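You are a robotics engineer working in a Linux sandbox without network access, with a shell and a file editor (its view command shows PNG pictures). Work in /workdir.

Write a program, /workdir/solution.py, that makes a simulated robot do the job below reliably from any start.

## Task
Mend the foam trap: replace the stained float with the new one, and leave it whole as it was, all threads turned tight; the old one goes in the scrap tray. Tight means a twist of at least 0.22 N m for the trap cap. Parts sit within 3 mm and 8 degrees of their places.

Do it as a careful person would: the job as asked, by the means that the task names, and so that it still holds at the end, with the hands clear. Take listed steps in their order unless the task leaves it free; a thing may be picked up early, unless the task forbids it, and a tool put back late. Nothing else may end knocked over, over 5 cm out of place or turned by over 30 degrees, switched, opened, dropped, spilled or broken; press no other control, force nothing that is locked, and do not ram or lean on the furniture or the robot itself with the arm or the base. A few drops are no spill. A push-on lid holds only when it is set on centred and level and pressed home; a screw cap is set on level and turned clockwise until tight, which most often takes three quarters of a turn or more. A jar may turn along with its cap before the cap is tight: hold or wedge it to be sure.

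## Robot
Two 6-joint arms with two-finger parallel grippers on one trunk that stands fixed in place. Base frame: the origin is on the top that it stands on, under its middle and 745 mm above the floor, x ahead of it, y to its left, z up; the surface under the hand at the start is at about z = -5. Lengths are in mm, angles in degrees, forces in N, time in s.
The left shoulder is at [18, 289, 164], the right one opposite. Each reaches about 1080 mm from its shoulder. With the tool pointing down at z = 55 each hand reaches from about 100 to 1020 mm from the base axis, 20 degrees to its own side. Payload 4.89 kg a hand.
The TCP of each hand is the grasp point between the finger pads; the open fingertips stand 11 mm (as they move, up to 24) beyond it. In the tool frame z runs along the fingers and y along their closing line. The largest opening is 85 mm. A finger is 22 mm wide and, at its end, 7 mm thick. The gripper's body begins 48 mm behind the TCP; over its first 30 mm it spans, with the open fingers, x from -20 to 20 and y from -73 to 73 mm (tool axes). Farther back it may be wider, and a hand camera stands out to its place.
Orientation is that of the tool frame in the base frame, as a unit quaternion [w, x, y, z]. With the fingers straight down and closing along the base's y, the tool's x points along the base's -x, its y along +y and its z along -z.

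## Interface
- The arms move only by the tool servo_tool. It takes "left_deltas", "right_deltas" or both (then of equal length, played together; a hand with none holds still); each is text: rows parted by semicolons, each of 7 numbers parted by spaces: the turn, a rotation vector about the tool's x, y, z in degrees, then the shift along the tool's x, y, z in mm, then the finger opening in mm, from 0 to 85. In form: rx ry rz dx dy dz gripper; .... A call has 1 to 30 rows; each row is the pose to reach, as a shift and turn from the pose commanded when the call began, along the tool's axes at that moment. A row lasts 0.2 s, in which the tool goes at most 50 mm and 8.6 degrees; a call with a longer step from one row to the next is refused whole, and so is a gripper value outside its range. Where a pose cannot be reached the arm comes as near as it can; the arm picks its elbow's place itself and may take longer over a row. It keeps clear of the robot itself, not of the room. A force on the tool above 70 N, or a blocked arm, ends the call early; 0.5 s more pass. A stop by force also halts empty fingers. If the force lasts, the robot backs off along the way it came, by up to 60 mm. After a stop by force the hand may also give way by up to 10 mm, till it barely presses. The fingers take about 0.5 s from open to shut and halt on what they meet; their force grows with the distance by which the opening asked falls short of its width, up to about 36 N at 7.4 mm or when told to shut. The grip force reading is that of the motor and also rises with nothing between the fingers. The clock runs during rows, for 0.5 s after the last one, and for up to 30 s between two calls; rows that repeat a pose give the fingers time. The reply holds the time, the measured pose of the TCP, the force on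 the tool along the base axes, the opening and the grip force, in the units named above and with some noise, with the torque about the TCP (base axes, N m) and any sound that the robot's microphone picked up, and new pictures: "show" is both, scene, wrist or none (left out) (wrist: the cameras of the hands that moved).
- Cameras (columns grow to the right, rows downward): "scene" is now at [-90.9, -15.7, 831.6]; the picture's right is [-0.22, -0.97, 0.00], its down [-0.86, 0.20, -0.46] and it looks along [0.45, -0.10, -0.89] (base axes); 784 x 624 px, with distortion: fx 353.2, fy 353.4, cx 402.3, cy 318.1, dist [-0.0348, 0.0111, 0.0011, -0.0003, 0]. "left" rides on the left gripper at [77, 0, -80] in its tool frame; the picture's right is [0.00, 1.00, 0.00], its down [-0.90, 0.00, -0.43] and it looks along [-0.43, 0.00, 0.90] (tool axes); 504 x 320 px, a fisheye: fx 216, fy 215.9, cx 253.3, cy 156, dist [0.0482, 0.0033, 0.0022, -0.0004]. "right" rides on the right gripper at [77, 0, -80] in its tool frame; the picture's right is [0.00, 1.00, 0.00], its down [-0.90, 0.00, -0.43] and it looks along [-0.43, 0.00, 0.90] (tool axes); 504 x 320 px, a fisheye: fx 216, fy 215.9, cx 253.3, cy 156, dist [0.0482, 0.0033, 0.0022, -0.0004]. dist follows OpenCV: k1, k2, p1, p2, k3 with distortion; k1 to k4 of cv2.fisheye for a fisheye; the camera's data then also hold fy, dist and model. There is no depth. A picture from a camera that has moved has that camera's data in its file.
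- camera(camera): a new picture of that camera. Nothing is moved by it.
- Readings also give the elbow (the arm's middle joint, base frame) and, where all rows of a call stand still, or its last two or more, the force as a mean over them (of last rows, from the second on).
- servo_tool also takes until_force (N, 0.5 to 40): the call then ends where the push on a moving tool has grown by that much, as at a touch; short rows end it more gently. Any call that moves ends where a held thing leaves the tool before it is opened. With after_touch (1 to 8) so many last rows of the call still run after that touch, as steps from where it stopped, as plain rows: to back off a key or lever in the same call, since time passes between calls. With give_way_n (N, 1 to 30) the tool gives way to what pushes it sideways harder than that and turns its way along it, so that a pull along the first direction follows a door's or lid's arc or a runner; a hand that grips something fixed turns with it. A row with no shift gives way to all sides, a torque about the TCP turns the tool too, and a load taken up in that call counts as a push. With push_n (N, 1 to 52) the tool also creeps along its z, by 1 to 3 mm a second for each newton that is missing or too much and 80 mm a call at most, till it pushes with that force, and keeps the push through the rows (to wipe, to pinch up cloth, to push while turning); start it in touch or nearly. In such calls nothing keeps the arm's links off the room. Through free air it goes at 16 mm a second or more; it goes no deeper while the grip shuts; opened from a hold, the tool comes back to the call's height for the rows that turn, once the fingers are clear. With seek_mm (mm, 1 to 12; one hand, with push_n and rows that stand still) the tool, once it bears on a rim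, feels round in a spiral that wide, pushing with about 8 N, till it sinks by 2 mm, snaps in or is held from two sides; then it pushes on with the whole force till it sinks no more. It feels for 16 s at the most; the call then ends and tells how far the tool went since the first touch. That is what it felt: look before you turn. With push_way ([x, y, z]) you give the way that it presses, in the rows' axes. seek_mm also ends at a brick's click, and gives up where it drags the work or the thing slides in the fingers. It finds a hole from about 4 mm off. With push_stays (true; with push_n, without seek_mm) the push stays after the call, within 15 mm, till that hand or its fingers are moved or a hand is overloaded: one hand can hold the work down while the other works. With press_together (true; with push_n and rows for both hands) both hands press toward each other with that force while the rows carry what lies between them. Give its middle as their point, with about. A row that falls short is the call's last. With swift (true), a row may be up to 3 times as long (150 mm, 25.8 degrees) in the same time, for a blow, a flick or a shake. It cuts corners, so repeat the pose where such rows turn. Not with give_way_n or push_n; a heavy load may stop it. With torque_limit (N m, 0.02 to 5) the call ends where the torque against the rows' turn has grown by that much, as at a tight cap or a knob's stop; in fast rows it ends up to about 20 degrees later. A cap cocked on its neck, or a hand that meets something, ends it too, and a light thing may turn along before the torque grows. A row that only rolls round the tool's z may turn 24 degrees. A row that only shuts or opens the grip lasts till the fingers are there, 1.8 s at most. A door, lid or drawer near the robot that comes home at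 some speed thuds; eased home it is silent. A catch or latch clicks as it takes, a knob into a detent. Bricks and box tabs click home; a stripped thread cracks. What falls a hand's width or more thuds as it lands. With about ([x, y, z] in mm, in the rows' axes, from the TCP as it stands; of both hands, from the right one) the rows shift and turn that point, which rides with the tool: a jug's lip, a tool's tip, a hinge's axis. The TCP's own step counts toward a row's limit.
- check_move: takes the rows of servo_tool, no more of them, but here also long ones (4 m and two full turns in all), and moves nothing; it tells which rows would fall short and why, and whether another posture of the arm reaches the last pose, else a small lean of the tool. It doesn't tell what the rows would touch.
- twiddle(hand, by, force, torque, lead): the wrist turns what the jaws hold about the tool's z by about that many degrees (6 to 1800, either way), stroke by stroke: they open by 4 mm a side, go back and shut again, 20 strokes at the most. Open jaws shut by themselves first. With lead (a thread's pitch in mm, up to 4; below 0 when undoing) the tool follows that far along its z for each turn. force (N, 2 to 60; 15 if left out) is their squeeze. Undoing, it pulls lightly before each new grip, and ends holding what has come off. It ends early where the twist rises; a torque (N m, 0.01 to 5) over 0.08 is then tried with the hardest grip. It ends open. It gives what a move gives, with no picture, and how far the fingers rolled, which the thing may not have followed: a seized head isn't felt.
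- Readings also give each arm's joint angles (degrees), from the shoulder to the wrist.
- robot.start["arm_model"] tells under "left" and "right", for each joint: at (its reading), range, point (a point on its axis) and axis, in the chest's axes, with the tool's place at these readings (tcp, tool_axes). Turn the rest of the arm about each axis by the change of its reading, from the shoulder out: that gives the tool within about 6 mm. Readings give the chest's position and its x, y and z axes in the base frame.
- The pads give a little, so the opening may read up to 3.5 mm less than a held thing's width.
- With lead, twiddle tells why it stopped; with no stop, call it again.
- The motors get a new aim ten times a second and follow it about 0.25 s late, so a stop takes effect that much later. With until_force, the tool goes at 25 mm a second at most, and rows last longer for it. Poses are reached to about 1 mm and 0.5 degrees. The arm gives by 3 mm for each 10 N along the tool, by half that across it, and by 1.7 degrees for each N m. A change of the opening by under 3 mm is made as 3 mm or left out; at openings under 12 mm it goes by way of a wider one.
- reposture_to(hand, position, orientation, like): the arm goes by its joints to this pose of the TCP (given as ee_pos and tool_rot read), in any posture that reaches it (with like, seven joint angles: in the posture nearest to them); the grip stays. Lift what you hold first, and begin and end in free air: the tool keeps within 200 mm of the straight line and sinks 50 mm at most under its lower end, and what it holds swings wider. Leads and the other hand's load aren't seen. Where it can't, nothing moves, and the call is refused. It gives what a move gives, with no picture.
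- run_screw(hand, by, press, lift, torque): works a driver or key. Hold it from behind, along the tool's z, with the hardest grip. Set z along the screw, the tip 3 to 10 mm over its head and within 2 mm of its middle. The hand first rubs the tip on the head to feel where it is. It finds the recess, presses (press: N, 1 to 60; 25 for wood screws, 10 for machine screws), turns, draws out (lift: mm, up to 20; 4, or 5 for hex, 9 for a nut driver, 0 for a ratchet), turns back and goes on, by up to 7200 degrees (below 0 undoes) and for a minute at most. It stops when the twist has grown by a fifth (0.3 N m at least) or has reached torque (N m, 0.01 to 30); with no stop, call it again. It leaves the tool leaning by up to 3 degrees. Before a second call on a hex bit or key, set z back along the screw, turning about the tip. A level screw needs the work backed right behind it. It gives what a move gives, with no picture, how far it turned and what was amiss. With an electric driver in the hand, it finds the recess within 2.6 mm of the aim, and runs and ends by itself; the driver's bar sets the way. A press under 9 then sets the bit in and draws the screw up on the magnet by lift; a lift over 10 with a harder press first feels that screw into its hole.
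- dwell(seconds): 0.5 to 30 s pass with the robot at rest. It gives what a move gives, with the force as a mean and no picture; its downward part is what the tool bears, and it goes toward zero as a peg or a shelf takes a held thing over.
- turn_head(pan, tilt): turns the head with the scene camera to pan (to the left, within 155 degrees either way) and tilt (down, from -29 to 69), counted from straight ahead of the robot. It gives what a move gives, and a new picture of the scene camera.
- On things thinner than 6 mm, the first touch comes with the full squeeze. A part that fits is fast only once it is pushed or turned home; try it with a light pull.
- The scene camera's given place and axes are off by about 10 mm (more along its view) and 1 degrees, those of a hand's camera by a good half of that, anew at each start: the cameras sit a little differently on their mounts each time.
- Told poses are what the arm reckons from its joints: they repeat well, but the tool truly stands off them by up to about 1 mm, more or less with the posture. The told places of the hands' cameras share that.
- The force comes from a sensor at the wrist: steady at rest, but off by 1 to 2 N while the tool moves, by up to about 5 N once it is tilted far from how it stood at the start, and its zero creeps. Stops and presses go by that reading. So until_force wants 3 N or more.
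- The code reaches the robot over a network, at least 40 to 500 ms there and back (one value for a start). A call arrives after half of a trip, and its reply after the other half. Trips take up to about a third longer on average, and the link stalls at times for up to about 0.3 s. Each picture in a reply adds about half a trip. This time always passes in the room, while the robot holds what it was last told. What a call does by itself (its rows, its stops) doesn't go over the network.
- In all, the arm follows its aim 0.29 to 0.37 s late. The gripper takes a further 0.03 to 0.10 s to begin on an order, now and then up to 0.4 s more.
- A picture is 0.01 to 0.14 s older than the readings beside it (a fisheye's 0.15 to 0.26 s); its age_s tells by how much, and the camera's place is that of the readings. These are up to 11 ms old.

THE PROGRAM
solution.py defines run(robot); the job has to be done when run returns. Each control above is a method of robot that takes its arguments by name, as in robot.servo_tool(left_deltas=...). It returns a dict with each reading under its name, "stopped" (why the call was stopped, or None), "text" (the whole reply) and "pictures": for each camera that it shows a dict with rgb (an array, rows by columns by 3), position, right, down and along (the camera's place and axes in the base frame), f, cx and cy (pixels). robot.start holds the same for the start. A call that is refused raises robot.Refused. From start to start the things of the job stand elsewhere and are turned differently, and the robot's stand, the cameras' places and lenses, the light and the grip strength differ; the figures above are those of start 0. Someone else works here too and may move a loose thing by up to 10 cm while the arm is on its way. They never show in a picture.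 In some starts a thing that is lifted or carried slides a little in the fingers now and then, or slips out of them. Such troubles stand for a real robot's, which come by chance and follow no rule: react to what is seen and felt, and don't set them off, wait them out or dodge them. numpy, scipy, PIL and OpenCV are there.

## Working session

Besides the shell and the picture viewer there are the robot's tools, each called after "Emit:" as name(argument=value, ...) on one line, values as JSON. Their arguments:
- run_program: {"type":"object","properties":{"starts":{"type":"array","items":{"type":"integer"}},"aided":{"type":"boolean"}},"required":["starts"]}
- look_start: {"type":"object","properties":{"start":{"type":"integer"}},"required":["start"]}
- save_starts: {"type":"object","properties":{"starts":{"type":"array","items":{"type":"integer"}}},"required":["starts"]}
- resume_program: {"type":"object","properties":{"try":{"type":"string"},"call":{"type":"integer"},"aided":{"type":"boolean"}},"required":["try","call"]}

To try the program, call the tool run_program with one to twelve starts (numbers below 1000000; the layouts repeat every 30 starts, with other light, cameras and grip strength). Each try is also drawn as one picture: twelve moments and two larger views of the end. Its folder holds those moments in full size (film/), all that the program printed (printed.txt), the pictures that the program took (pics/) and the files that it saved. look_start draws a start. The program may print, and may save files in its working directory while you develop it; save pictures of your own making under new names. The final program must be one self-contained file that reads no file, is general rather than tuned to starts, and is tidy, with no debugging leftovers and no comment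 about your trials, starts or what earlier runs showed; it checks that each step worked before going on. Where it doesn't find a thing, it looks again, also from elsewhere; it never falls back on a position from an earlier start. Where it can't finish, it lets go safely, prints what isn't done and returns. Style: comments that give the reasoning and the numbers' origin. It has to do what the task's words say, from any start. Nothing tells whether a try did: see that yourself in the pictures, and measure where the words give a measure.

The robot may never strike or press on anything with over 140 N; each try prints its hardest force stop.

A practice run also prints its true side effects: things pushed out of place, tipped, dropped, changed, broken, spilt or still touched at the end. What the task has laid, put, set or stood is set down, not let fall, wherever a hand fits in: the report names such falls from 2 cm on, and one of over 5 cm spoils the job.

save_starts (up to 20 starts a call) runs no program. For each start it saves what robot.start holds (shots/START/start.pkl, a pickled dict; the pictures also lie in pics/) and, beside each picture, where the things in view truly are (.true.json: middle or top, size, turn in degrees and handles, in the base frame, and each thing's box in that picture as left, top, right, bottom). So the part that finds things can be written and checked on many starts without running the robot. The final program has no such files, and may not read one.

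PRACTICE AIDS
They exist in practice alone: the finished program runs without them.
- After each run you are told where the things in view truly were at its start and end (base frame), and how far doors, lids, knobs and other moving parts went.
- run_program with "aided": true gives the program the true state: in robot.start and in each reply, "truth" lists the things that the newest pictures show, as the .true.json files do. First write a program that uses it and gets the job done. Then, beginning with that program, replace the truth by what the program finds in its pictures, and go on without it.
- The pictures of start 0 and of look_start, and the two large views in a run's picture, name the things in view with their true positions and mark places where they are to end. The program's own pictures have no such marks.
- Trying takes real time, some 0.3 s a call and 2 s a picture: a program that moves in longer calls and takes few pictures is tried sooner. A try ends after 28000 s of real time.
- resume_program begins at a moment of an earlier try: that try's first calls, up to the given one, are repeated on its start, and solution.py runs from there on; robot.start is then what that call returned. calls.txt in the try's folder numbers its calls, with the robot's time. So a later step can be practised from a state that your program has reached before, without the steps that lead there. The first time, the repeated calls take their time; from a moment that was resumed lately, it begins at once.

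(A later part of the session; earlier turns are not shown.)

```bash
cd /workdir && wc -l dev/p1.py dev/p2.py && cat dev/build.sh && cat dev/p1.py
```

```text
  520 dev/p1.py
  917 dev/p2.py
 1437 total
#!/bin/bash
cd /workdir; cat dev/p1.py dev/p2.py > dev/full.py; cp dev/full.py solution.py
[ "$1" = final ] || cat dev/tail.py >> solution.py
python3 -c "import solution"
"""Replace the stained float of a beer line foam trap.

The trap is a body screwed to the table, with an upright rod. The float slides
on the rod, the clear tube stands round it, and the cap is screwed onto the rod.
So: cap off, tube off, old float into the tray, new float on, tube on, cap on.

The left arm does all of it, since the tray may stand too near the right arm's
foot for that arm, and since one arm repeats its own errors. Its camera is first
calibrated on the cap's red button; from then on each part is measured just
before it is gripped, and again in the fingers before it is put anywhere.

Lengths are in mm, angles in degrees, forces in N. Sizes of things are their
nominal ones, or were measured in pictures from the calibrated hand camera.
"""
from collections import namedtuple
from contextlib import suppress
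from copy import copy
from itertools import chain, islice

import cv2
import numpy as np
from scipy.ndimage import binary_opening, distance_transform_edt, map_coordinates, maximum_filter1d, median_filter
from scipy.optimize import least_squares, minimize
from scipy.spatial.transform import Rotation

UP = np.array([0.0, 0.0, 1.0])
LEVEL = np.eye(3)[:2]   # the two ways along the table

# Heights above the table in the whole trap: the foot of each part, the rod's end.
TUBE_SEAT, FLOAT_SEAT, CAP_SEAT, ROD_TOP = 40.0, 49.0, 125.0, 139.0
BUTTON = 28.3           # the middle of the red that shows of the cap's button, above the cap's foot
PITCH, TURNS = 1.5, 3   # of the thread on the rod's end, which holds the cap
TIGHT = 0.22            # N m, as asked
SAG = 28.0              # a part can slide down between the pads by about this much and still be held
TRAY, TRAY_FLOOR = (110.0, 100.0, 22.0), 3.5
LEAFLET_SIZE, LEAFLET_LEAN = (420.0, 305.0), 30.0
CARTON_TOP = 90.0
BENCH = ((-120.0, 680.0), (-500.0, 600.0))  # x and y between which things are sought
MAT = np.array([78.0, 110.0, 90.0])     # each picture is scaled to give the mat this colour


class Trouble(Exception):
    """A step has failed in spite of retries."""


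class Retake(Exception):
    """The part is out of the fingers before it is in its place."""


# --------------------------------------------------------------------- geometry

def turn(vector):
    """The matrix of a rotation vector in degrees."""
    return Rotation.from_rotvec(vector, degrees=True).as_matrix()


def turn_vector(matrix):
    return Rotation.from_matrix(matrix).as_rotvec(degrees=True)


def heading(azimuth):
    return np.array([np.cos(np.radians(azimuth)), np.sin(np.radians(azimuth)), 0.0])


def azimuth_of(vector):
    return np.degrees(np.arctan2(vector[1], vector[0]))


def apart(a, b):
    """Distance seen from above."""
    return np.linalg.norm(np.asarray(a)[..., :2] - np.asarray(b)[..., :2], axis=-1)


def facing(azimuth, tilt):
    """Tool axes: fingers down, camera toward `azimuth`, then the fingers swung that way by `tilt`.

    A positive tilt thus brings the camera over what the fingers hold.
    """
    x = heading(azimuth)
    return np.column_stack([x, np.cross(-UP, x), -UP]) @ turn([0, tilt, 0])


def rings(*profile):
    """Points round a turned part, from (radius, height) pairs."""
    a = np.linspace(0, 2 * np.pi, 48, endpoint=False)
    return np.vstack([np.c_[r * np.cos(a), r * np.sin(a), np.full(a.size, h)] for r, h in profile])


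def box(length, width, *heights):
    """The corners of a rectangle at these heights."""
    return np.array([(x * length, y * width, z) for x in (-0.5, 0.5) for y in (-0.5, 0.5) for z in heights])


def bench_grid(step, z):
    x, y = np.meshgrid(np.arange(*BENCH[0], step), np.arange(*BENCH[1], step), indexing="ij")
    return np.stack([x, y, np.full(x.shape, z)], -1)


def on_bench(point):
    return all(low < value < high for value, (low, high) in zip(point, BENCH))


def leaflet_frame(leaflet, points):
    """Points as seen from the middle of the leaflet's foot: across it, up its face, out of its face."""
    return (points - leaflet.foot) @ leaflet.axes


def fingertip(opening):
    """How far the tips stand beyond the TCP: they swing on an arc from 24 (shut) to 11 (open)."""
    return 24.0 - 13.0 * (opening / 85.0) ** 2.5


# --------------------------------------------------------------------- pictures

class View:
    """A picture, with its camera model and with colours evened out by those of the mat."""

    def __init__(self, picture, mount_error=(0.0,) * 6, leaflet=None):
        self.picture, self.leaflet = picture, leaflet
        self.focal = np.array([picture["f"], picture.get("fy", picture["f"])])
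        self.centre = np.array([picture["cx"], picture["cy"]])
        self.remount(mount_error)

        # The lens as a table: angle off the axis against radius in the picture.
        k = picture.get("dist", np.zeros(5))
        if picture.get("model") == "fisheye":
            a = np.linspace(0, 1.6, 400)
            radii = a * (1 + k[0] * a**2 + k[1] * a**4 + k[2] * a**6 + k[3] * a**8)
        else:
            a = np.linspace(0, 1.2, 400)
            t = np.tan(a)
            radii = t * (1 + k[0] * t**2 + k[1] * t**4 + k[4] * t**6)
        self.angles, self.radii = a, radii

        rgb = cv2.GaussianBlur(np.asarray(picture["rgb"], np.float32), (0, 0), 0.7)
        rows, columns = np.indices(rgb.shape[:2])
        # The fisheye's picture ends in black at 1.15 focal lengths from its middle.
        off_middle = np.hypot(columns - self.centre[0], rows - self.centre[1])
        self.open = (off_middle < 1.13 * self.focal[0]).astype(np.uint8)

        red, green, blue = np.moveaxis(rgb * (MAT / self.mat_colour(rgb)).astype(np.float32), -1, 0)
        pale = red + blue - 1.2 * green
        self.channel = {"red": red, "hole": -red, "dark": -green, "pale": pale, "bore": -pale,
                        "warm": np.minimum(red - blue, 2.5 * (green - blue))}
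        warm = (red > 1.15 * green) & (red > 1.7 * blue) & (green > 1.25 * blue)
        mat = (green > 1.22 * red) & (green > 1.1 * blue) & (green > 55)
        # Through the clear tube the mat still looks green, but paler than it does round about.
        mat_alone = np.where(mat, pale, MAT @ [1, -1.2, 1]).clip(0, 255).astype(np.uint8)
        clear = (pale > cv2.medianBlur(mat_alone, 151) + 12.0) & (green > 1.15 * red) & (green > 95)
        self.mask = {"red": (red > 1.35 * green) & (red > 1.25 * blue) & (red > 45) & ~warm,
                     "warm": warm & (red > 30),
                     "dark": (green < 75) & (red < 1.2 * green) & (green < 1.13 * blue),
                     "paper": (red > 110) & (green > 120) & (blue > 110),
                     "card": (red > 1.08 * blue) & (red > 0.83 * green) & (red < 1.2 * green) & (red < 160),
                     "clear": clear,
                     "mat": mat}

    def mat_colour(self, rgb):
        """The median of the greener half of what the picture shows of the bench."""
        px = self.project(bench_grid(15, 0.0))
        columns, rows = px[self.shows(px)].astype(int).T
        seen = rgb[rows, columns] if len(rows) > 20 else rgb.reshape(-1, 3)
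        greenness = 2 * seen[:, 1] - seen[:, 0] - seen[:, 2]
        return np.maximum(np.median(seen[greenness >= np.median(greenness)], axis=0), 1.0)

    def remount(self, error):
        """Correct the camera's told place by a shift and a turn in its own axes."""
        told = np.column_stack([self.picture[key] for key in ("right", "down", "along")])
        self.eye = self.picture["position"] + told @ error[:3]
        self.axes = told @ turn(error[3:])

    def project(self, points):
        local = (points - self.eye) @ self.axes
        off_axis = np.maximum(np.hypot(local[..., :1], local[..., 1:2]), 1e-9)
        radius = np.interp(np.arctan2(off_axis, local[..., 2:]), self.angles, self.radii)
        return self.centre + self.focal * local[..., :2] * radius / off_axis

    def place(self, px, z):
        """Where the rays through these pixels meet the level plane at height z."""
        flat = (px - self.centre) / self.focal
        radius = np.maximum(np.linalg.norm(flat, axis=-1, keepdims=True), 1e-9)
        angle = np.interp(radius, self.radii, self.angles)
        ray = np.concatenate([flat * np.sin(angle) / radius, np.cos(angle)], -1) @ self.axes.T
        return self.eye + ray * (z - self.eye[2]) / np.minimum(ray[..., 2:], -1e-3)

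    def scale(self, point):
        """Pixels to a millimetre at this point."""
        return self.focal[0] / np.linalg.norm(point - self.eye)

    @staticmethod
    def sample(image, px):
        return map_coordinates(image.astype(np.float32, copy=False), [px[..., 1], px[..., 0]], order=1)

    def shows(self, px):
        return self.sample(self.open, px) > 0.99

    def covered(self, points):
        """The pixels that this convex body covers."""
        hull = cv2.convexHull(np.round(16 * self.project(points)).astype(np.int32))
        return cv2.fillConvexPoly(np.zeros_like(self.open), hull, 1, shift=4) > 0

    def hide(self, points):
        """Leave out of all searches what this convex body covers."""
        self.open[self.covered(points)] = 0

    def share(self, colour, points):
        """The share of these points, as far as they are in view, that has this colour."""
        px = self.project(points)
        px = px[self.shows(px)]
        return self.sample(self.mask[colour], px).mean() if len(px) else 0.0

    def could_see(self, point):
        """False off the bench, and behind or in line with the leaflet, whose pictures look like the real parts."""
        if self.leaflet is not None:
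            near, far = (leaflet_frame(self.leaflet, p) for p in (self.eye, point))
            suspects = [far] if far[2] < 0 else []
            if near[2] > max(far[2], 0):
                suspects.append(near + (far - near) * near[2] / (near[2] - far[2]))
            if any(abs(across) < LEAFLET_SIZE[0] / 2 and 0 < up < LEAFLET_SIZE[1] for across, up, _ in suspects):
                return False
        return on_bench(point)

    def blobs(self, colour, z):
        """Patches of a colour, taken to lie at height z: middle, width in mm, pixels."""
        count, labels, stats, middles = cv2.connectedComponentsWithStats(self.open * self.mask[colour])
        for i in range(1, count):
            middle = self.place(middles[i], z)
            if stats[i, cv2.CC_STAT_AREA] >= 5 and self.could_see(middle):
                width = 2 * np.sqrt(stats[i, cv2.CC_STAT_AREA] / np.pi) / self.scale(middle)
                yield middle, width, np.argwhere(labels == i)[:, ::-1].astype(float)


# ------------------------------------------------------------------------ parts

Place = namedtuple("Place", "foot axes")    # the middle of a part's underside; its axis is axes[:, 2]
Outline = namedtuple("Outline", "points channel least_step")    # `channel` falls outward across it


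def upright(foot):
    return Place(np.array(foot, float), np.eye(3))


class Part:
    """A turned part: its shape, its looks, how it is gripped, and where it was last known to be."""

    symmetric = True        # either end may be up
    tilts = (0,)            # of the hand that takes it off the trap or puts it on, best first
    slack = 4.0             # how far off its height in the fingers may be after a look

    def __init__(self, name):
        self.name = name
        self.place = None
        self.mounted = False    # it is on the trap, not on the table

    def point(self, height, place=None):
        foot, axes = place or self.place
        return foot + height * axes[:, 2]

    def middle(self, place=None):
        return self.point(self.height / 2, place)

    def hull(self, place=None):
        foot, axes = place or self.place
        return foot + rings((self.radius, 0), (self.radius, self.height)) @ axes.T

    def stands(self):
        return self.place.axes[2, 2] > 0.9

    def patches(self, view, floor):
        """The middles of patches that have its colour and roughly its size."""
        return [middle for middle, width, px in view.blobs(self.colour, floor + self.radius)
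                if 1.4 * self.radius < width < 1.3 * np.hypot(2 * self.radius, self.height)
                and self.has_shade(view, px)]

    def has_shade(self, view, px):
        return True


class Cap(Part):
    radius, height, seat, colour, symmetric = 27.0, 29.0, CAP_SEAT, "dark", False
    grip_height = 17.5      # the fingertips then end just above the tube, which is only 2 mm narrower
    body = rings((27, 5), (27, 23), (21, 0))
    # Its lower edge merges with its shadow, so the button alone is measured.
    outlines = [Outline(rings((5.5, 29)), "red", 20)]

    def guesses(self, view, floor):
        button = find_button(view, floor + BUTTON)
        return [] if button is None else [view.place(button, floor + BUTTON)]


class Tube(Part):
    radius, height, seat, colour = 26.0, 90.0, TUBE_SEAT, "clear"
    grip_height = 66.0      # deeper, its rim would meet the fingers' links
    body = rings((22, 0), (22, 90))     # what looks pale of it when it lies
    # When it stands, only its cut upper edge shows well, as a pale ring.
    outlines = [Outline(rings((25.8, 90)), "pale", 4.5), Outline(rings((22.5, 90)), "bore", 4.5)]

    def guesses(self, view, floor):
        return pale_rings(view, floor + self.height, 24.5)


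class Float(Part):
    radius, height, seat, colour = 17.0, 33.0, FLOAT_SEAT, "warm"
    grip_height = 18.0
    tilts = (40, 30, 55)    # below 25 degrees the palm meets the rod before the pads have a good hold
    slack = SAG             # the tilted hand's camera looks along its axis, and can't tell its height
    body = rings((13, 0), (17, 4), (17, 29), (13, 33))
    outlines = [Outline(body, "warm", 10), Outline(rings((4.2, 33)), "hole", 10)]

    def __init__(self, name, stained):
        super().__init__(name)
        self.stained = stained

    def has_shade(self, view, px):
        """The lit side of the new float has a red of about 200, that of the stained one about 90."""
        return (np.percentile(view.sample(view.channel["red"], px), 85) < 140) == self.stained

    def guesses(self, view, floor):
        return self.patches(view, floor)


def find_edges(view, outline, place, reach):
    """Seek an outline's edge within `reach` pixels of where `place` puts it.

    Gives the part's points for which one was found, the edge's pixels, its
    normals, and the number of points in view.
    """
    def project(points):
        return view.project(place.foot + points @ place.axes.T)

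    order = cv2.convexHull(project(outline.points).astype(np.float32), returnPoints=False)[:, 0]
    corners = outline.points[np.r_[order, order[0]]]
    run = np.r_[0, np.cumsum(np.linalg.norm(np.diff(project(corners), axis=0), axis=1))]
    evenly = np.linspace(0, run[-1], 48, endpoint=False)
    points = np.column_stack([np.interp(evenly, run, column) for column in corners.T])

    px = project(points)
    normals = (np.roll(px, -1, 0) - np.roll(px, 1, 0))[:, ::-1] * [1, -1]
    normals /= np.maximum(np.linalg.norm(normals, axis=1, keepdims=True), 1e-9)
    normals *= np.sign(np.sum(normals * (px - px.mean(0))))
    across = normals[:, None]
    probes = px[:, None] + np.linspace(-reach, reach, 41)[:, None] * across
    channel = view.channel[outline.channel]
    steps = (view.sample(channel, probes - across) - view.sample(channel, probes + across)) * view.shows(probes)
    best = steps.argmax(1)
    in_view = view.shows(px)
    found = in_view & (steps.max(1) > outline.least_step) & (best > 0) & (best < 40)
    return points[found], probes[np.arange(48), best][found], normals[found], in_view.sum()


def fit(view, part, place, ways):
    """Shift a part along these ways until its outlines lie on the picture's edges.

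    Gives the place, and the share of the outlines in view that bears it out.
    """
    def misses(amounts):
        return np.sum((view.project(place.foot + amounts @ ways + points @ place.axes.T) - px) * normals, 1)

    for reach in (5, 3, 2.5):
        *edges, in_view = zip(*(find_edges(view, outline, place, reach) for outline in part.outlines))
        points, px, normals = map(np.vstack, edges)
        if len(points) < 16:
            return place, 0.0
        result = least_squares(misses, np.zeros(len(ways)), loss="cauchy", f_scale=reach / 3, ftol=1e-4)
        place = place._replace(foot=place.foot + result.x @ ways)
    return place, np.sum(np.abs(result.fun) < 1.4) / max(sum(in_view), 34 * len(in_view))


def cover(views, colour, body, middle, azimuths):
    """Slide and turn a convex body, from near `middle`, until it best covers a patch of this colour.

    Gives its place, and the overlap (1 at best). Where neither the colour nor the mat
    shows, something may be in the way, so covering that counts little against it.
    """
    maps = []
    for view in views:
        near = view.covered(middle + rings(*[(1.7 * np.abs(body).max(), z) for z in (body.min(0)[2], body.max(0)[2])]))
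        patch = view.mask[colour] & near & (view.open > 0)
        maps.append((view, patch, np.where(patch, 0.0, np.where(view.mask["mat"] * view.open, 1.0, 0.3))))

    def placed(change):
        return Place(middle + [*change[:2], 0], turn(change[2] * UP))

    def mismatch(change):
        foot, axes = placed(change)
        shares = []
        for view, patch, against in maps:
            covered = view.covered(foot + body @ axes.T)
            shares.append(np.count_nonzero(patch & covered) / (np.count_nonzero(patch) + against[covered].sum() + 1))
        return 1 - np.mean(shares)

    simplex = np.vstack([np.zeros(3), np.diag([8, 8, 20])])
    results = [minimize(mismatch, simplex[0], method="Nelder-Mead",
                        options={"initial_simplex": simplex + [0, 0, azimuth], "xatol": 0.4, "fatol": 0.01})
               for azimuth in azimuths]
    best = min(results, key=lambda result: result.fun)
    return placed(best.x), 1 - best.fun


# --------------------------------------------------------------- finding things

def find_button(view, z):
    """The pixel at the middle of the cap's button: an 11 mm red spot amid black, at height z.

    Farther out there must be mat, or the tray; the leaflet's printed button lies amid paper.
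    """
    for middle, width, px in view.blobs("red", z):
        near, far = middle + rings((14, -6), (20, -6)), middle + rings((38, 0), (55, 0))
        if 7 < width < 16 and view.share("dark", near) > 0.75 and view.share("mat", far) + view.share("red", far) > 0.2:
            # The lit top alone counts, not the dim side: weigh by what lies over half its red.
            span = int(np.ceil(9 * view.scale(middle)))
            window = np.round(px.mean(0)) + np.mgrid[-span:span + 1, -span:span + 1].reshape(2, -1).T
            if view.shows(window).all():
                red = view.sample(view.channel["red"], window)
                low, high = np.percentile(red, [30, 92])
                return np.average(window, axis=0, weights=np.clip((red - low) / (high - low) - 0.3, 0, 0.4))
    return None


def find_tray(view, table):
    """The tray's place: a red patch that fills a rectangle of the tray's size."""
    for middle, width, _ in view.blobs("red", table + TRAY[2] / 2):
        if width > 70:
            place, overlap = cover([view], "red", box(*TRAY[:2], 0), middle, (0, 60, 120))
            if overlap > 0.7:
                return place._replace(foot=place.foot - TRAY[2] / 2 * UP)
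    return None


def find_leaflet(view, table):
    """The leaflet's place: paper must lie just inside its foot and lower sides, and none just outside."""
    paper = cv2.GaussianBlur(view.mask["paper"].astype(np.float32), (0, 0), 1.5)
    half = LEAFLET_SIZE[0] / 2

    def border(inset):
        return np.array([(x, inset, 0) for x in np.linspace(-0.9, 0.9, 10) * half]
                        + [(side * (half - inset), y, 0) for side in (-1, 1) for y in (20, 70, 120)])

    feet = bench_grid(7, table).reshape(-1, 1, 3)
    feet = feet[feet[:, 0, 0] > 200]
    best, found = 0.35, None
    for azimuth in np.arange(-60, 61, 2.5):
        axes = turn((azimuth - 90) * UP) @ turn([90 - LEAFLET_LEAN, 0, 0])
        inside, outside = (view.sample(paper, view.project(feet + border(inset) @ axes.T)) for inset in (10, -10))
        score = (inside - outside).mean(1)
        if score.max() > best:
            best, found = score.max(), Place(feet[score.argmax(), 0], axes)
    return found


def find_carton(view, table):
    """Points of the table, 20 mm apart, that the carton of spares covers or hides."""
    grid = bench_grid(20, table) + [200, -150, 0]   # it stands beyond the work, by the bench's edge
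    card = view.sample(view.mask["card"], view.project(grid)) > 0.5
    return grid[binary_opening(card, np.ones((3, 3)))]


def pale_rings(view, z, radius):
    """The likeliest middles of a pale ring of this radius that lies level at height z."""
    step = 1.5
    grid = bench_grid(step, z)
    px = view.project(grid)
    flat = view.sample(view.channel["pale"], px)
    # A thin bright line, capped so that a faint whole ring beats a strong arc.
    line = np.clip(flat - cv2.GaussianBlur(flat, (0, 0), 2.5), -6, 6) * view.shows(px)
    off = step * np.hypot(*np.mgrid[-22:23, -22:23]) - radius
    on, beside = np.abs(off) < 1.4, (np.abs(off) > 3) & (np.abs(off) < 6)
    score = cv2.filter2D(line, -1, (on / on.sum() - beside / beside.sum()).astype(np.float32))
    peaks = (score == cv2.dilate(score, np.ones((9, 9)))) & (score > 2.5)
    return [point for point in grid[peaks][np.argsort(-score[peaks])] if view.could_see(point)][:4]


def find_standing(view, part, floor, near=None):
    """The place of a part that stands upright at height `floor`, or None.

    Clutter can bear out nearly half of an outline. Less will do where only one place is in question.
    """
    fits = [fit(view, part, upright([*guess[:2], floor]), LEVEL)
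            for guess in part.guesses(view, floor) if near is None or apart(guess, near) < 45]
    place, support = max(fits, key=lambda result: result[1], default=(None, 0.0))
    return place if support > (0.55 if near is None else 0.3) else None


def find_fallen(views, part, spot):
    """The place of a part that lies on its side, or on its head, near this spot of the table; or None."""
    rests = [(turn([0, 90, 0]), part.radius, range(0, 180 if part.symmetric else 360, 45))]
    if not part.symmetric:
        rests.append((turn([0, 180, 0]), part.height / 2, [0]))
    best, found = 0.6, None
    for tipped, height, azimuths in rests:
        body = (part.body - part.height / 2 * UP) @ tipped.T
        (middle, axes), overlap = cover(views, part.colour, body, spot + height * UP, azimuths)
        if overlap > best:
            best, found = overlap, Place(middle - part.height / 2 * axes @ tipped[:, 2], axes @ tipped)
    return found


def crossing(rays):
    """The point nearest to these rays (eye, point on the ray), and by how much it misses them."""
    def misses(point):
        return np.ravel([np.cross(point - eye, on - eye) / np.linalg.norm(on - eye) for eye, on in rays])

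    result = least_squares(misses, rays[0][1])
    return result.x, np.linalg.norm(result.fun)


def calibrate(sightings, button):
    """The hand camera's mounting error and the button's true place, from (view, pixel) pairs.

    Weak priors (the 5 mm and half a degree told of the mount, against 0.2 px of noise) steady the fit.
    """
    def misses(unknowns):
        for view, _ in sightings:
            view.remount(unknowns[:6])
        seen = [view.project(unknowns[6:]) - px for view, px in sightings]
        return np.r_[np.ravel(seen), 0.03 * unknowns[:3], 0.4 * unknowns[3:6]]

    rough = least_squares(misses, np.r_[np.zeros(6), button])
    result = least_squares(misses, rough.x, loss="soft_l1", f_scale=0.4)
    return result.x[:6], result.x[6:], np.sqrt(np.mean(result.fun[:-6] ** 2))
```

```bash
cd /workdir && sed -n 1,470p dev/p2.py
```

```text
# ------------------------------------------------------------------------- arms

Pose = namedtuple("Pose", "tcp azimuth tilt")   # see facing()
UPPER_ARM, FOREARM = 424.0, 392.0               # from arm_model


def at_height(pose, z):
    return pose._replace(tcp=np.array([*pose.tcp[:2], z]))


def line(start, end, count):
    """So many poses from one to the other, both included."""
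    return [Pose(at[:3], *at[3:]) for at in np.linspace(np.hstack(start), np.hstack(end), count)]


class Arm:
    """Moves one hand in the base frame, and keeps its latest readings."""

    def __init__(self, robot, side):
        self.robot, self.side = robot, side
        self.foot = np.array(robot.start["arm_model"][side]["point"][0])
        self.shoulder = self.foot + robot.start["chest position"]
        self.read(robot.start)
        self.opening = min(self.width, 85.0)
        # Rows count from the commanded pose, so that is kept track of. Its azimuth is
        # counted on without wrapping, in step with the first and the last joint.
        about = 180 + self.joints[6] + (-self.joints[0] if side == "left" else self.joints[0])
        azimuth = about + (azimuth_of(self.axes[:, 0]) - about + 180) % 360 - 180
        self.aim, self.aim_axes = Pose(self.position, azimuth, 0.0), self.axes

    def read(self, reply):
        self.position = np.array(reply[self.side + "_ee_pos"])
        self.axes = Rotation.from_quat(np.roll(reply[self.side + "_tool_rot"], -1)).as_matrix()
        self.twist = reply[self.side + "_ft_torque"][2]     # what resists a clockwise turn
        self.width = reply[self.side + "_gripper_width"]
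        self.joints = reply[self.side + "_joint angles"]
        return reply["stopped"]

    def deltas(self, poses):
        rows = [np.r_[turn_vector(self.aim_axes.T @ facing(*pose[1:])),
                      (pose.tcp - self.aim.tcp) @ self.aim_axes, self.opening] for pose in poses]
        return {self.side + "_deltas": ";".join(" ".join(f"{value:.3f}" for value in row) for row in rows)}

    def between(self, poses, step, turn_step):
        """Straight ways through these poses, cut into steps."""
        steps = []
        for start, end in zip([self.aim, *poses], poses):
            change = np.hstack(end) - np.hstack(start)
            length = max(np.linalg.norm(change[:3]) / step, np.linalg.norm(change[3:]) / turn_step)
            steps += line(start, end, int(length) + 2)[1:]
        return steps

    def reaches(self, *poses):
        some = poses[::-(len(poses) // 15 + 1)][::-1]   # to stay within a call's 30 rows
        return "fall short" not in self.robot.check_move(**self.deltas(self.between(some, 200, 60)))["text"]

    def roll_limit(self, sign):
        """The farthest azimuth, this way round, to which the hand can roll. Its joint goes to 174 degrees."""
        ends = self.aim.azimuth - self.joints[6] + sign * np.arange(160, 0, -20)
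        return next((end for end in ends if self.reaches(self.aim._replace(azimuth=end))), self.aim.azimuth)

    def move(self, *poses, step=40.0, turn_step=7.5, **stops):
        """Go through the poses and come to rest. Gives the reason if the robot stopped short."""
        rows = self.between(poses, step, turn_step) + [poses[-1]]
        for first in range(0, len(rows), 23):     # 23 rows turn by less than half a turn
            batch = rows[first:first + 23]
            stopped = self.read(self.robot.servo_tool(**self.deltas(batch), **stops))
            if not stopped and np.linalg.norm(self.position - batch[-1].tcp) > 8:
                stopped = "the arm fell short"
            if stopped:
                self.stop_on(self.between(batch, 0.1, 0.5), stopped)
                return stopped
            self.aim, self.aim_axes = batch[-1], facing(*batch[-1][1:])
        return None

    def stop_on(self, way, reason):
        """After a stop the commanded pose is the point of the way that the tool got to, or the measured one."""
        turned = Rotation.from_matrix([self.axes.T @ facing(*pose[1:]) for pose in way]).magnitude()
        gaps = np.linalg.norm([pose.tcp - self.position for pose in way], axis=1)
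        nearest = way[np.argmin(np.hypot(gaps, np.degrees(turned)))]
        if "on the row's line" in reason:
            self.aim, self.aim_axes = nearest, facing(*nearest[1:])
        else:
            self.aim, self.aim_axes = nearest._replace(tcp=self.position), self.axes

    def feel(self, z, force, step=2.0):
        """Go straight up or down to height z, until something resists with `force`.

        A stop comes 0.3 s late, which adds 5 N for each millimetre of `step`.
        """
        return self.move(at_height(self.aim, z), step=step, until_force=force)

    def settle(self, pose):
        """Come to a pose in free air. A move may land half a millimetre off; then half of the miss is made up."""
        for _ in range(4):
            self.move(pose, step=10.0)
            miss, skew = self.position - pose.tcp, turn_vector(self.axes @ self.aim_axes.T)
            if np.linalg.norm(miss[:2]) < 0.45 and abs(miss[2]) < 1 and np.linalg.norm(skew) < 0.4:
                return
            self.aim = self.aim._replace(tcp=(self.aim.tcp + self.position) / 2)
            self.aim_axes = turn(skew / 2) @ self.aim_axes

    def fingers(self, opening):
        self.opening = opening
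        self.read(self.robot.servo_tool(**{self.side + "_deltas": ";".join([f"0 0 0 0 0 0 {opening:.1f}"] * 3)}))

    def wrist(self, pose):
        """For the left arm: the middles of its two housings before the hand's, and its last joint's angle.

        They lie 242 behind the TCP, 100 across, and 127 to the side (from arm_model).
        """
        axes = facing(*pose[1:])
        knuckle = pose.tcp - 242 * axes[:, 2]
        offset = np.degrees(np.arcsin(min(1.0, 134 / apart(knuckle, self.foot))))
        sideways = heading(azimuth_of(knuckle - self.foot) + offset + 90)
        back = np.cross(sideways, axes[:, 2])
        back /= np.linalg.norm(back)
        return knuckle + 100 * back, knuckle + 100 * back + 127 * sideways, azimuth_of(back @ axes)

    def elbow(self, wrist):
        """Where the elbow, which is up, lies for this end of the forearm."""
        span = wrist - self.shoulder
        length = np.linalg.norm(span)
        rise = np.degrees(np.arccos(min(1.0, (length**2 + UPPER_ARM**2 - FOREARM**2) / (2 * length * UPPER_ARM))))
        return self.shoulder + turn(rise * heading(azimuth_of(span) - 90)) @ span * UPPER_ARM / length

    def roll(self, pose):
        """The last joint's angle at a pose, counted on beyond half a turn."""
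        about = self.wrist(Pose(pose.tcp, 130.0, 0.0))[2] + pose.azimuth - 130
        return about + (self.wrist(pose)[2] - about + 180) % 360 - 180

    def is_at_ease(self, pose):
        """False near the last joint's limit or at full stretch, from where the arm could hardly go on."""
        stretch = np.linalg.norm(self.wrist(pose)[1] - self.shoulder)
        return abs(self.roll(pose)) < 165 and stretch < UPPER_ARM + FOREARM - 25

    def balls(self, pose, opening):
        """Balls (x, y, z, radius) that cover the fingers, the gripper, its camera, the wrist and the forearm."""
        half, tip = opening / 2, fingertip(opening)
        balls = [(0, 0, -105, 40), (0, 0, -145, 44), (0, 0, -190, 50), (0, 0, -242, 64),
                 (77, 0, -88, 25), (50, 0, -110, 25)]
        for side in (-1, 1):
            balls += [(x, side * (half + 4), z, 6.5) for x in (-6, 6) for z in (tip - 5, tip - 16, -8)]
            balls += [(0, side * (half + 14), -24, 16), (0, side * (half + 16), -42, 20),
                      (0, side * (half / 4 + 43), -60, 23), (0, side * 30, -70, 26)]
        balls = np.array(balls, float)
        balls[:, :3] = pose.tcp + balls[:, :3] @ facing(*pose[1:]).T
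        outer, inner, _ = self.wrist(pose)
        forearm = np.linspace([*self.elbow(inner), 46], [*inner, 46], 9)
        return np.vstack([balls, [*outer, 66], [*inner, 66], forearm])

    def finger_hulls(self):
        """The corners of the pads and of their links, as the hand's camera sees them."""
        half, tip = self.width / 2, fingertip(self.width)
        pad = [(x, y, z) for x in (-12, 12) for y in (half - 0.7, half + 9) for z in (tip + 1.5, -22)]
        link = [(x, y, z) for x in (-20, 20)
                for y, z in ((half, -22), (half + 28, -18), (half + 45, -55), (half / 3, -60))]
        return [self.position + (np.array(corners) * [1, side, 1]) @ self.axes.T
                for corners in (pad, link) for side in (-1, 1)]


# ---------------------------------------------------------------------- the job

AZIMUTHS = np.arange(-60.0, 346.0, 15.0)    # all that the last joint allows anywhere on the bench
GRIP_DEPTH = 10.0   # a part's grip point lies this far beyond the TCP, in the pads' outer half

# Obstacles are upright blocks: x, y, half length in x and in y, a radius added all round, and the top.
MAST = [(0, 0, 0, 0, 54, 60), (8, 0, 66, 26, 4, 118), (-10, 0, 12, 12, 14, 900)]    # foot, bracket, post
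ARM_FEET = [(60, 420, 100, 100, 2, 15), (60, -420, 100, 100, 2, 15), (60, -420, 0, 0, 90, 260)]
# The trap stands square to the bench within 7 degrees, which the radii allow for.
TRAP = [(0, 0, 28, 28, 7, TUBE_SEAT), (0, 0, 0, 48, 14, 32), (0, 0, 0, 0, 4, ROD_TOP)]  # body, hose tails, rod
PLATE = (105.0, 165.0)  # the steel plate under it, with the same allowance

# Where to try a part that stands on a rim. The cap, the closest fit, goes on within about 1.2 mm.
HOPS = [np.zeros(3)] + [radius * heading(azimuth) for radius, step in ((1.6, 60), (3.2, 36))
                        for azimuth in range(0, 360, step)]


class Job:
    def __init__(self, robot):
        self.robot = robot
        self.arm = Arm(robot, "left")
        self.cap, self.tube = Cap("cap"), Tube("tube")
        self.old, self.new = Float("stained float", True), Float("new float", False)
        self.parts = (self.cap, self.tube, self.old, self.new)
        self.mount_error = np.zeros(6)
        self.table = -5.0       # as told, until it is measured
        self.trap = self.tray = self.leaflet = self.overview = None
        self.carton = []
        self.held = None        # the part in the fingers,
        self.hold = None        # its place in the tool's frame,
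        self.square = False     # and whether that is known well enough to put it on the trap

    def steps(self):
        return [("finding the trap, the tray and the new float", self.survey),
                ("taking the cap off", lambda: self.bring(self.cap, self.lay_aside, self.is_aside)),
                ("taking the tube off", lambda: self.bring(self.tube, self.lay_aside, self.is_aside)),
                ("scrapping the stained float", self.scrap),
                ("putting the new float on the rod", lambda: self.bring(self.new, self.mount, self.is_seated)),
                ("putting the tube back", lambda: self.bring(self.tube, self.mount, self.is_seated)),
                ("screwing the cap on tight", self.close_trap),
                ("making sure that the stained float is in the tray", self.check_tray)]

    def bring(self, part, put, is_done):
        """Take a part, put it, and look where it has got to; again, until that is where it belongs."""
        for _ in range(8):
            try:
                self.pick(part)
                self.lift()
                put()
                may_stay = True
            except Retake as reason:
                print(f"The {part.name} {reason}.")
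                may_stay = put == self.lay_aside    # what has fallen into its final place may sit askew
            self.find(part)
            if may_stay and is_done(part):
                return
        raise Trouble(f"the {part.name} doesn't come to its place")

    def scrap(self):
        """Once the stained float is off the rod the trap can be mended, whatever has become of it."""
        try:
            self.bring(self.old, self.lay_in_tray, self.is_in_tray)
        except Trouble as reason:
            if self.held or apart(self.old.middle(), self.trap) < 10:
                raise
            print(f"Going on, though {reason}.")

    def check_tray(self):
        self.find(self.old)
        if not self.is_in_tray(self.old):
            self.bring(self.old, self.lay_in_tray, self.is_in_tray)

    def is_aside(self, part):
        return part.stands() and apart(part.middle(), self.trap) > 90 and not self.is_in_tray(part)

    def is_in_tray(self, part):
        return bool(self.tray) and np.abs((part.middle() - self.tray.foot) @ self.tray.axes)[:2].max() < TRAY[1] / 2

    def is_seated(self, part):
        """The cap rests 4.5 mm high on the start of its thread; a part on a rim stands 9 mm high or more."""
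        return part.mounted and apart(part.place.foot, self.trap) < 4 \
            and abs(part.place.foot[2] - self.table - part.seat) < 7

    # ------------------------------------------------------------------ looking

    def look(self):
        picture = self.robot.camera(camera="left")["pictures"]["left"]
        view = View(picture, self.mount_error, self.leaflet)
        for hull in self.arm.finger_hulls():
            view.hide(hull)
        return view

    def look_from(self, poses):
        """Pictures from those of these poses that the hand can take."""
        for pose in poses:
            if self.is_roomy(pose, self.arm.width) and (way := self.way_to(pose)):
                self.go(way)
                yield self.look()

    def look_at(self, spot, height, ahead=0.0):
        """Pictures of a spot from one side after another, with the TCP so far ahead of it, toward the camera."""
        first = self.arm.aim.azimuth
        azimuths = first + (90 if first < 130 else -90) * np.array([0, 1, 2, -1])
        over = np.array([*spot[:2], self.table + height])
        return self.look_from(Pose(over + ahead * heading(azimuth), azimuth, tilt)
                              for tilt in (0.0, 35.0) for azimuth in azimuths)

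    def look_round(self):
        """Pictures from above the leaflet's top, which together show the whole bench from several sides."""
        stations = ((260, 60, 120), (300, -120, 180), (220, -140, 60), (330, 190, 180), (240, 170, 60),
                    (440, 380, 120), (420, 80, 40), (420, -260, 200), (150, -200, 200), (160, 130, 180))
        return self.look_from(Pose(np.array([x, y, self.table + 300]), azimuth, 10.0) for x, y, azimuth in stations)

    def note_loose_things(self, view):
        """Someone may move things, so each picture brings up to date what it shows standing. Gives those parts."""
        if self.held:
            view.hide(self.held.hull(self.carried()))
        for part in self.parts:
            if part.mounted:
                view.hide(part.hull())  # seen through the tube, the new float looks stained
        self.tray = find_tray(view, self.table) or self.tray
        seen = []
        for part in self.parts:
            if part is not self.held and not part.mounted:
                place = find_standing(view, part, self.table)
                if place:
                    part.place = place
                    seen.append(part)
                    if self.is_in_tray(part):
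                        part.place = find_standing(view, part, self.table + TRAY_FLOOR) or place
        return seen

    def find(self, part):
        """Look for a part where it was last, and then everywhere. It may have fallen over."""
        nearby = ()
        if part.place:
            if apart(part.middle(), self.trap) < 60 and (self.inspect(part) or part.mounted):
                return
            nearby = islice(self.look_at(part.middle(), 170), 2)
        tried = []
        for view in chain(nearby, self.look_round()):
            if part in self.note_loose_things(view):
                return
            for spot in part.patches(self.without_lookalikes(view, part), self.table):
                if len(tried) < 8 and all(apart(spot, other) > 25 for other in tried):
                    tried.append(spot)
                    if self.examine(part, np.array([*spot[:2], self.table])):
                        return
        raise Trouble(f"the {part.name} is nowhere in sight")

    def without_lookalikes(self, view, part):
        """The trap's plate shines as palely as the tube; its body and the robot's feet are as dark as the cap."""
        if part is self.tube:
            view.hide(self.trap + box(*PLATE, 0, 10))
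        if part is self.cap:
            for x, y, length, width, radius, top in MAST[:2] + ARM_FEET + [(*self.trap[:2], *TRAP[0][2:])]:
                view.hide([x, y, self.table] + box(2 * (length + radius), 2 * (width + radius), 0, top))
        return view

    def examine(self, part, spot):
        """Make out from three sides how a part stands or lies near this spot. False if it isn't there."""
        views = []
        # From 35 degrees off the vertical where there is room; from straight above, a lying float shows no long side.
        for view in islice(chain(self.look_at(spot, 135, ahead=50), self.look_at(spot, 200, ahead=-100)), 3):
            if part in self.note_loose_things(view):
                return True
            views.append(self.without_lookalikes(view, part))
        place = find_fallen(views, part, spot) if views else None
        part.place = place or part.place
        return place is not None

    def inspect(self, part):
        """Find a part on the trap, at whatever height, by crossing the rays to its top. False if it isn't there."""
        rays = []
        for view in islice(self.look_at(self.trap, 200), 4):
            place = find_standing(view, part, self.table + part.seat + 3, near=self.trap)
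            if place:
                rays.append((view.eye, part.point(part.height, place)))
            if len(rays) == 2:
                top, miss = crossing(rays)
                foot = top - part.height * UP
                if miss < 3 and TUBE_SEAT - 12 < foot[2] - self.table < ROD_TOP + 5:
                    if apart(foot, self.trap) < 2:
                        foot[:2] = self.trap[:2]
                    part.place, part.mounted = upright(foot), True
                    return True
                del rays[0]
        return False

    # ---------------------------------------------------------------- surveying

    def survey(self):
        self.clear_the_view()
        self.overview = View(self.robot.turn_head(pan=0, tilt=62)["pictures"]["scene"])
        self.leaflet = self.overview.leaflet = find_leaflet(self.overview, self.table)
        self.measure_trap(self.find_trap())

        # The scene camera is off by a centimetre or two; the button shows which way.
        for button in self.cap.guesses(self.overview, self.table + CAP_SEAT):
            self.overview.eye = self.overview.eye + (self.trap - button) * [1, 1, 0]
            self.leaflet = find_leaflet(self.overview, self.table)
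        self.carton = find_carton(self.overview, self.table)

        if not self.tray:
            self.find_tray(self.look_round())
        if not self.new.place:
            self.find(self.new)

    def clear_the_view(self):
        """Raise both hands, and swing them out of the scene camera's view of the bench.

        The right arm stays so: to the back and stretched, with its shoulder and elbow far from the tray.
        """
        left, right = self.arm, Arm(self.robot, "right")
        ways = {left: [Pose(left.foot + [340.0, -20.0, 430.0], 180.0, 0.0)],
                right: [Pose(right.foot + turn(swing * UP) @ [520.0, 138.0, 430.0], 180 + swing, 0.0)
                        for swing in np.linspace(min(right.joints[0], 0.0), -135, 5)]}
        for arm, way in ways.items():
            stopped = arm.move(at_height(arm.aim, 430.0), *way, step=48.0)
            if stopped:
                raise Trouble(f"the {arm.side} arm can't get out of the way: {stopped}")

    def find_trap(self):
        """Roughly where the cap's button is."""
        for view in chain([self.overview], self.look_round()):
            for button in self.cap.guesses(view, self.table + CAP_SEAT):
                return button
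        raise Trouble("the trap is nowhere in sight")

    def find_tray(self, views):
        before = self.tray
        for view in views:
            self.note_loose_things(view)
            if self.tray is not before:
                return
        raise Trouble("the tray is nowhere in sight")

    def measure_trap(self, button):
        """Look at the button from all round; that tells both its place and how the camera sits."""
        # Azimuth, tilt, and the TCP from the button: toward the camera, sideways, up. Far and
        # sideways views tell the camera's turn, opposite ones its shift, tilted ones the height.
        stations = ((120, 0, 0, 0, 135), (120, 0, 0, 90, 80), (120, 0, 0, -90, 80), (120, 0, -75, 0, 60),
                    (210, 0, 0, 0, 35), (150, 30, 0, 0, 40), (120, 0, 0, 0, 35), (90, -15, 0, 0, 40),
                    (60, 30, 0, 0, 40), (30, 0, 0, 0, 35))
        self.place_trap(button)
        views = list(self.look_from(Pose(button + facing(azimuth, 0) @ [ahead, sideways, -above], azimuth, tilt)
                                    for azimuth, tilt, ahead, sideways, above in stations))
        sightings = [(view, px) for view in views if (px := find_button(view, button[2])) is not None]
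        if len(sightings) < 6:
            raise Trouble("the cap's button was seen too seldom to calibrate the camera")
        self.mount_error, button, scatter = calibrate(sightings, button)
        if scatter > 1.0:
            raise Trouble("the pictures of the cap's button don't agree")
        self.place_trap(button)
        for view in views:
            view.remount(self.mount_error)
            self.note_loose_things(view)

    def place_trap(self, button):
        self.trap = button - (CAP_SEAT + BUTTON) * UP
        self.table = self.trap[2]
        for part in (self.cap, self.tube, self.old):
            part.place, part.mounted = upright(self.trap + part.seat * UP), True

    # ----------------------------------------------------------------- planning

    def obstacles(self, but=()):
        """All that stands on the bench, save the leaflet."""
        blocks = MAST + ARM_FEET + [(x, y, 0, 0, 30, CARTON_TOP) for x, y, _ in self.carton]
        if self.trap is not None and "trap" not in but:
            blocks += [(*self.trap[:2], *block[2:]) for block in TRAP]
        if self.tray:
            # Four round blocks cover the tray; for work inside it, a ring of them stands for its walls.
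            spots, radius = (rings((70, 0)), 20) if "tray" in but else (box(54, 54, 0) @ self.tray.axes.T, 34)
            blocks += [(x, y, 0, 0, radius, TRAY[2]) for x, y, _ in self.tray.foot + spots]
        for part in self.parts:
            if part.place and part is not self.held and part not in but and not (part.mounted and "trap" in but):
                top = part.hull()[:, 2].max() - self.table
                blocks += [(*part.point(h)[:2], 0, 0, part.radius, top) for h in np.linspace(0, part.height, 3)]
        return np.array(blocks)

    def gaps(self, balls, but=()):
        """How far each ball is from the nearest obstacle."""
        blocks = self.obstacles(but)
        beyond = np.maximum(np.abs(balls[:, None, :2] - blocks[:, :2]) - blocks[:, 2:4], 0)
        beside = np.linalg.norm(beyond, axis=2) - blocks[:, 4]
        above = balls[:, 2:3] - self.table - blocks[:, 5]
        gaps = np.where((beside > 0) & (above > 0), np.hypot(beside, above), np.maximum(beside, above)).min(1)
        if self.leaflet:
            across, upward, before = leaflet_frame(self.leaflet, balls[:, :3]).T
            outside = np.max([np.abs(across) - LEAFLET_SIZE[0] / 2, upward - LEAFLET_SIZE[1], before], axis=0)
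            gaps = np.minimum(gaps, outside - 8)    # its place is known to about 8 mm
        return gaps - balls[:, 3]

    def balls(self, pose, opening, sag=0.0):
        """Balls that cover the hand and what it holds, if that has slid down by `sag`."""
        balls = self.arm.balls(pose, opening)
        if self.held:
            points = np.vstack([self.held.hull(self.hold)[::4], self.hold.foot]) @ facing(*pose[1:]).T
            balls = np.vstack([balls, np.c_[pose.tcp + points - sag * UP, np.zeros(len(points))]])
        return balls

    def clearance(self, pose, opening, but=()):
        """The least gap round the hand, and what it holds, at this pose."""
        balls = self.balls(pose, opening)
        bulky = balls[balls[:, 3] > 10]     # all but these may come down to the table
        return min(self.gaps(balls, but).min(), (bulky[:, 2] - bulky[:, 3]).min() - self.table)
```

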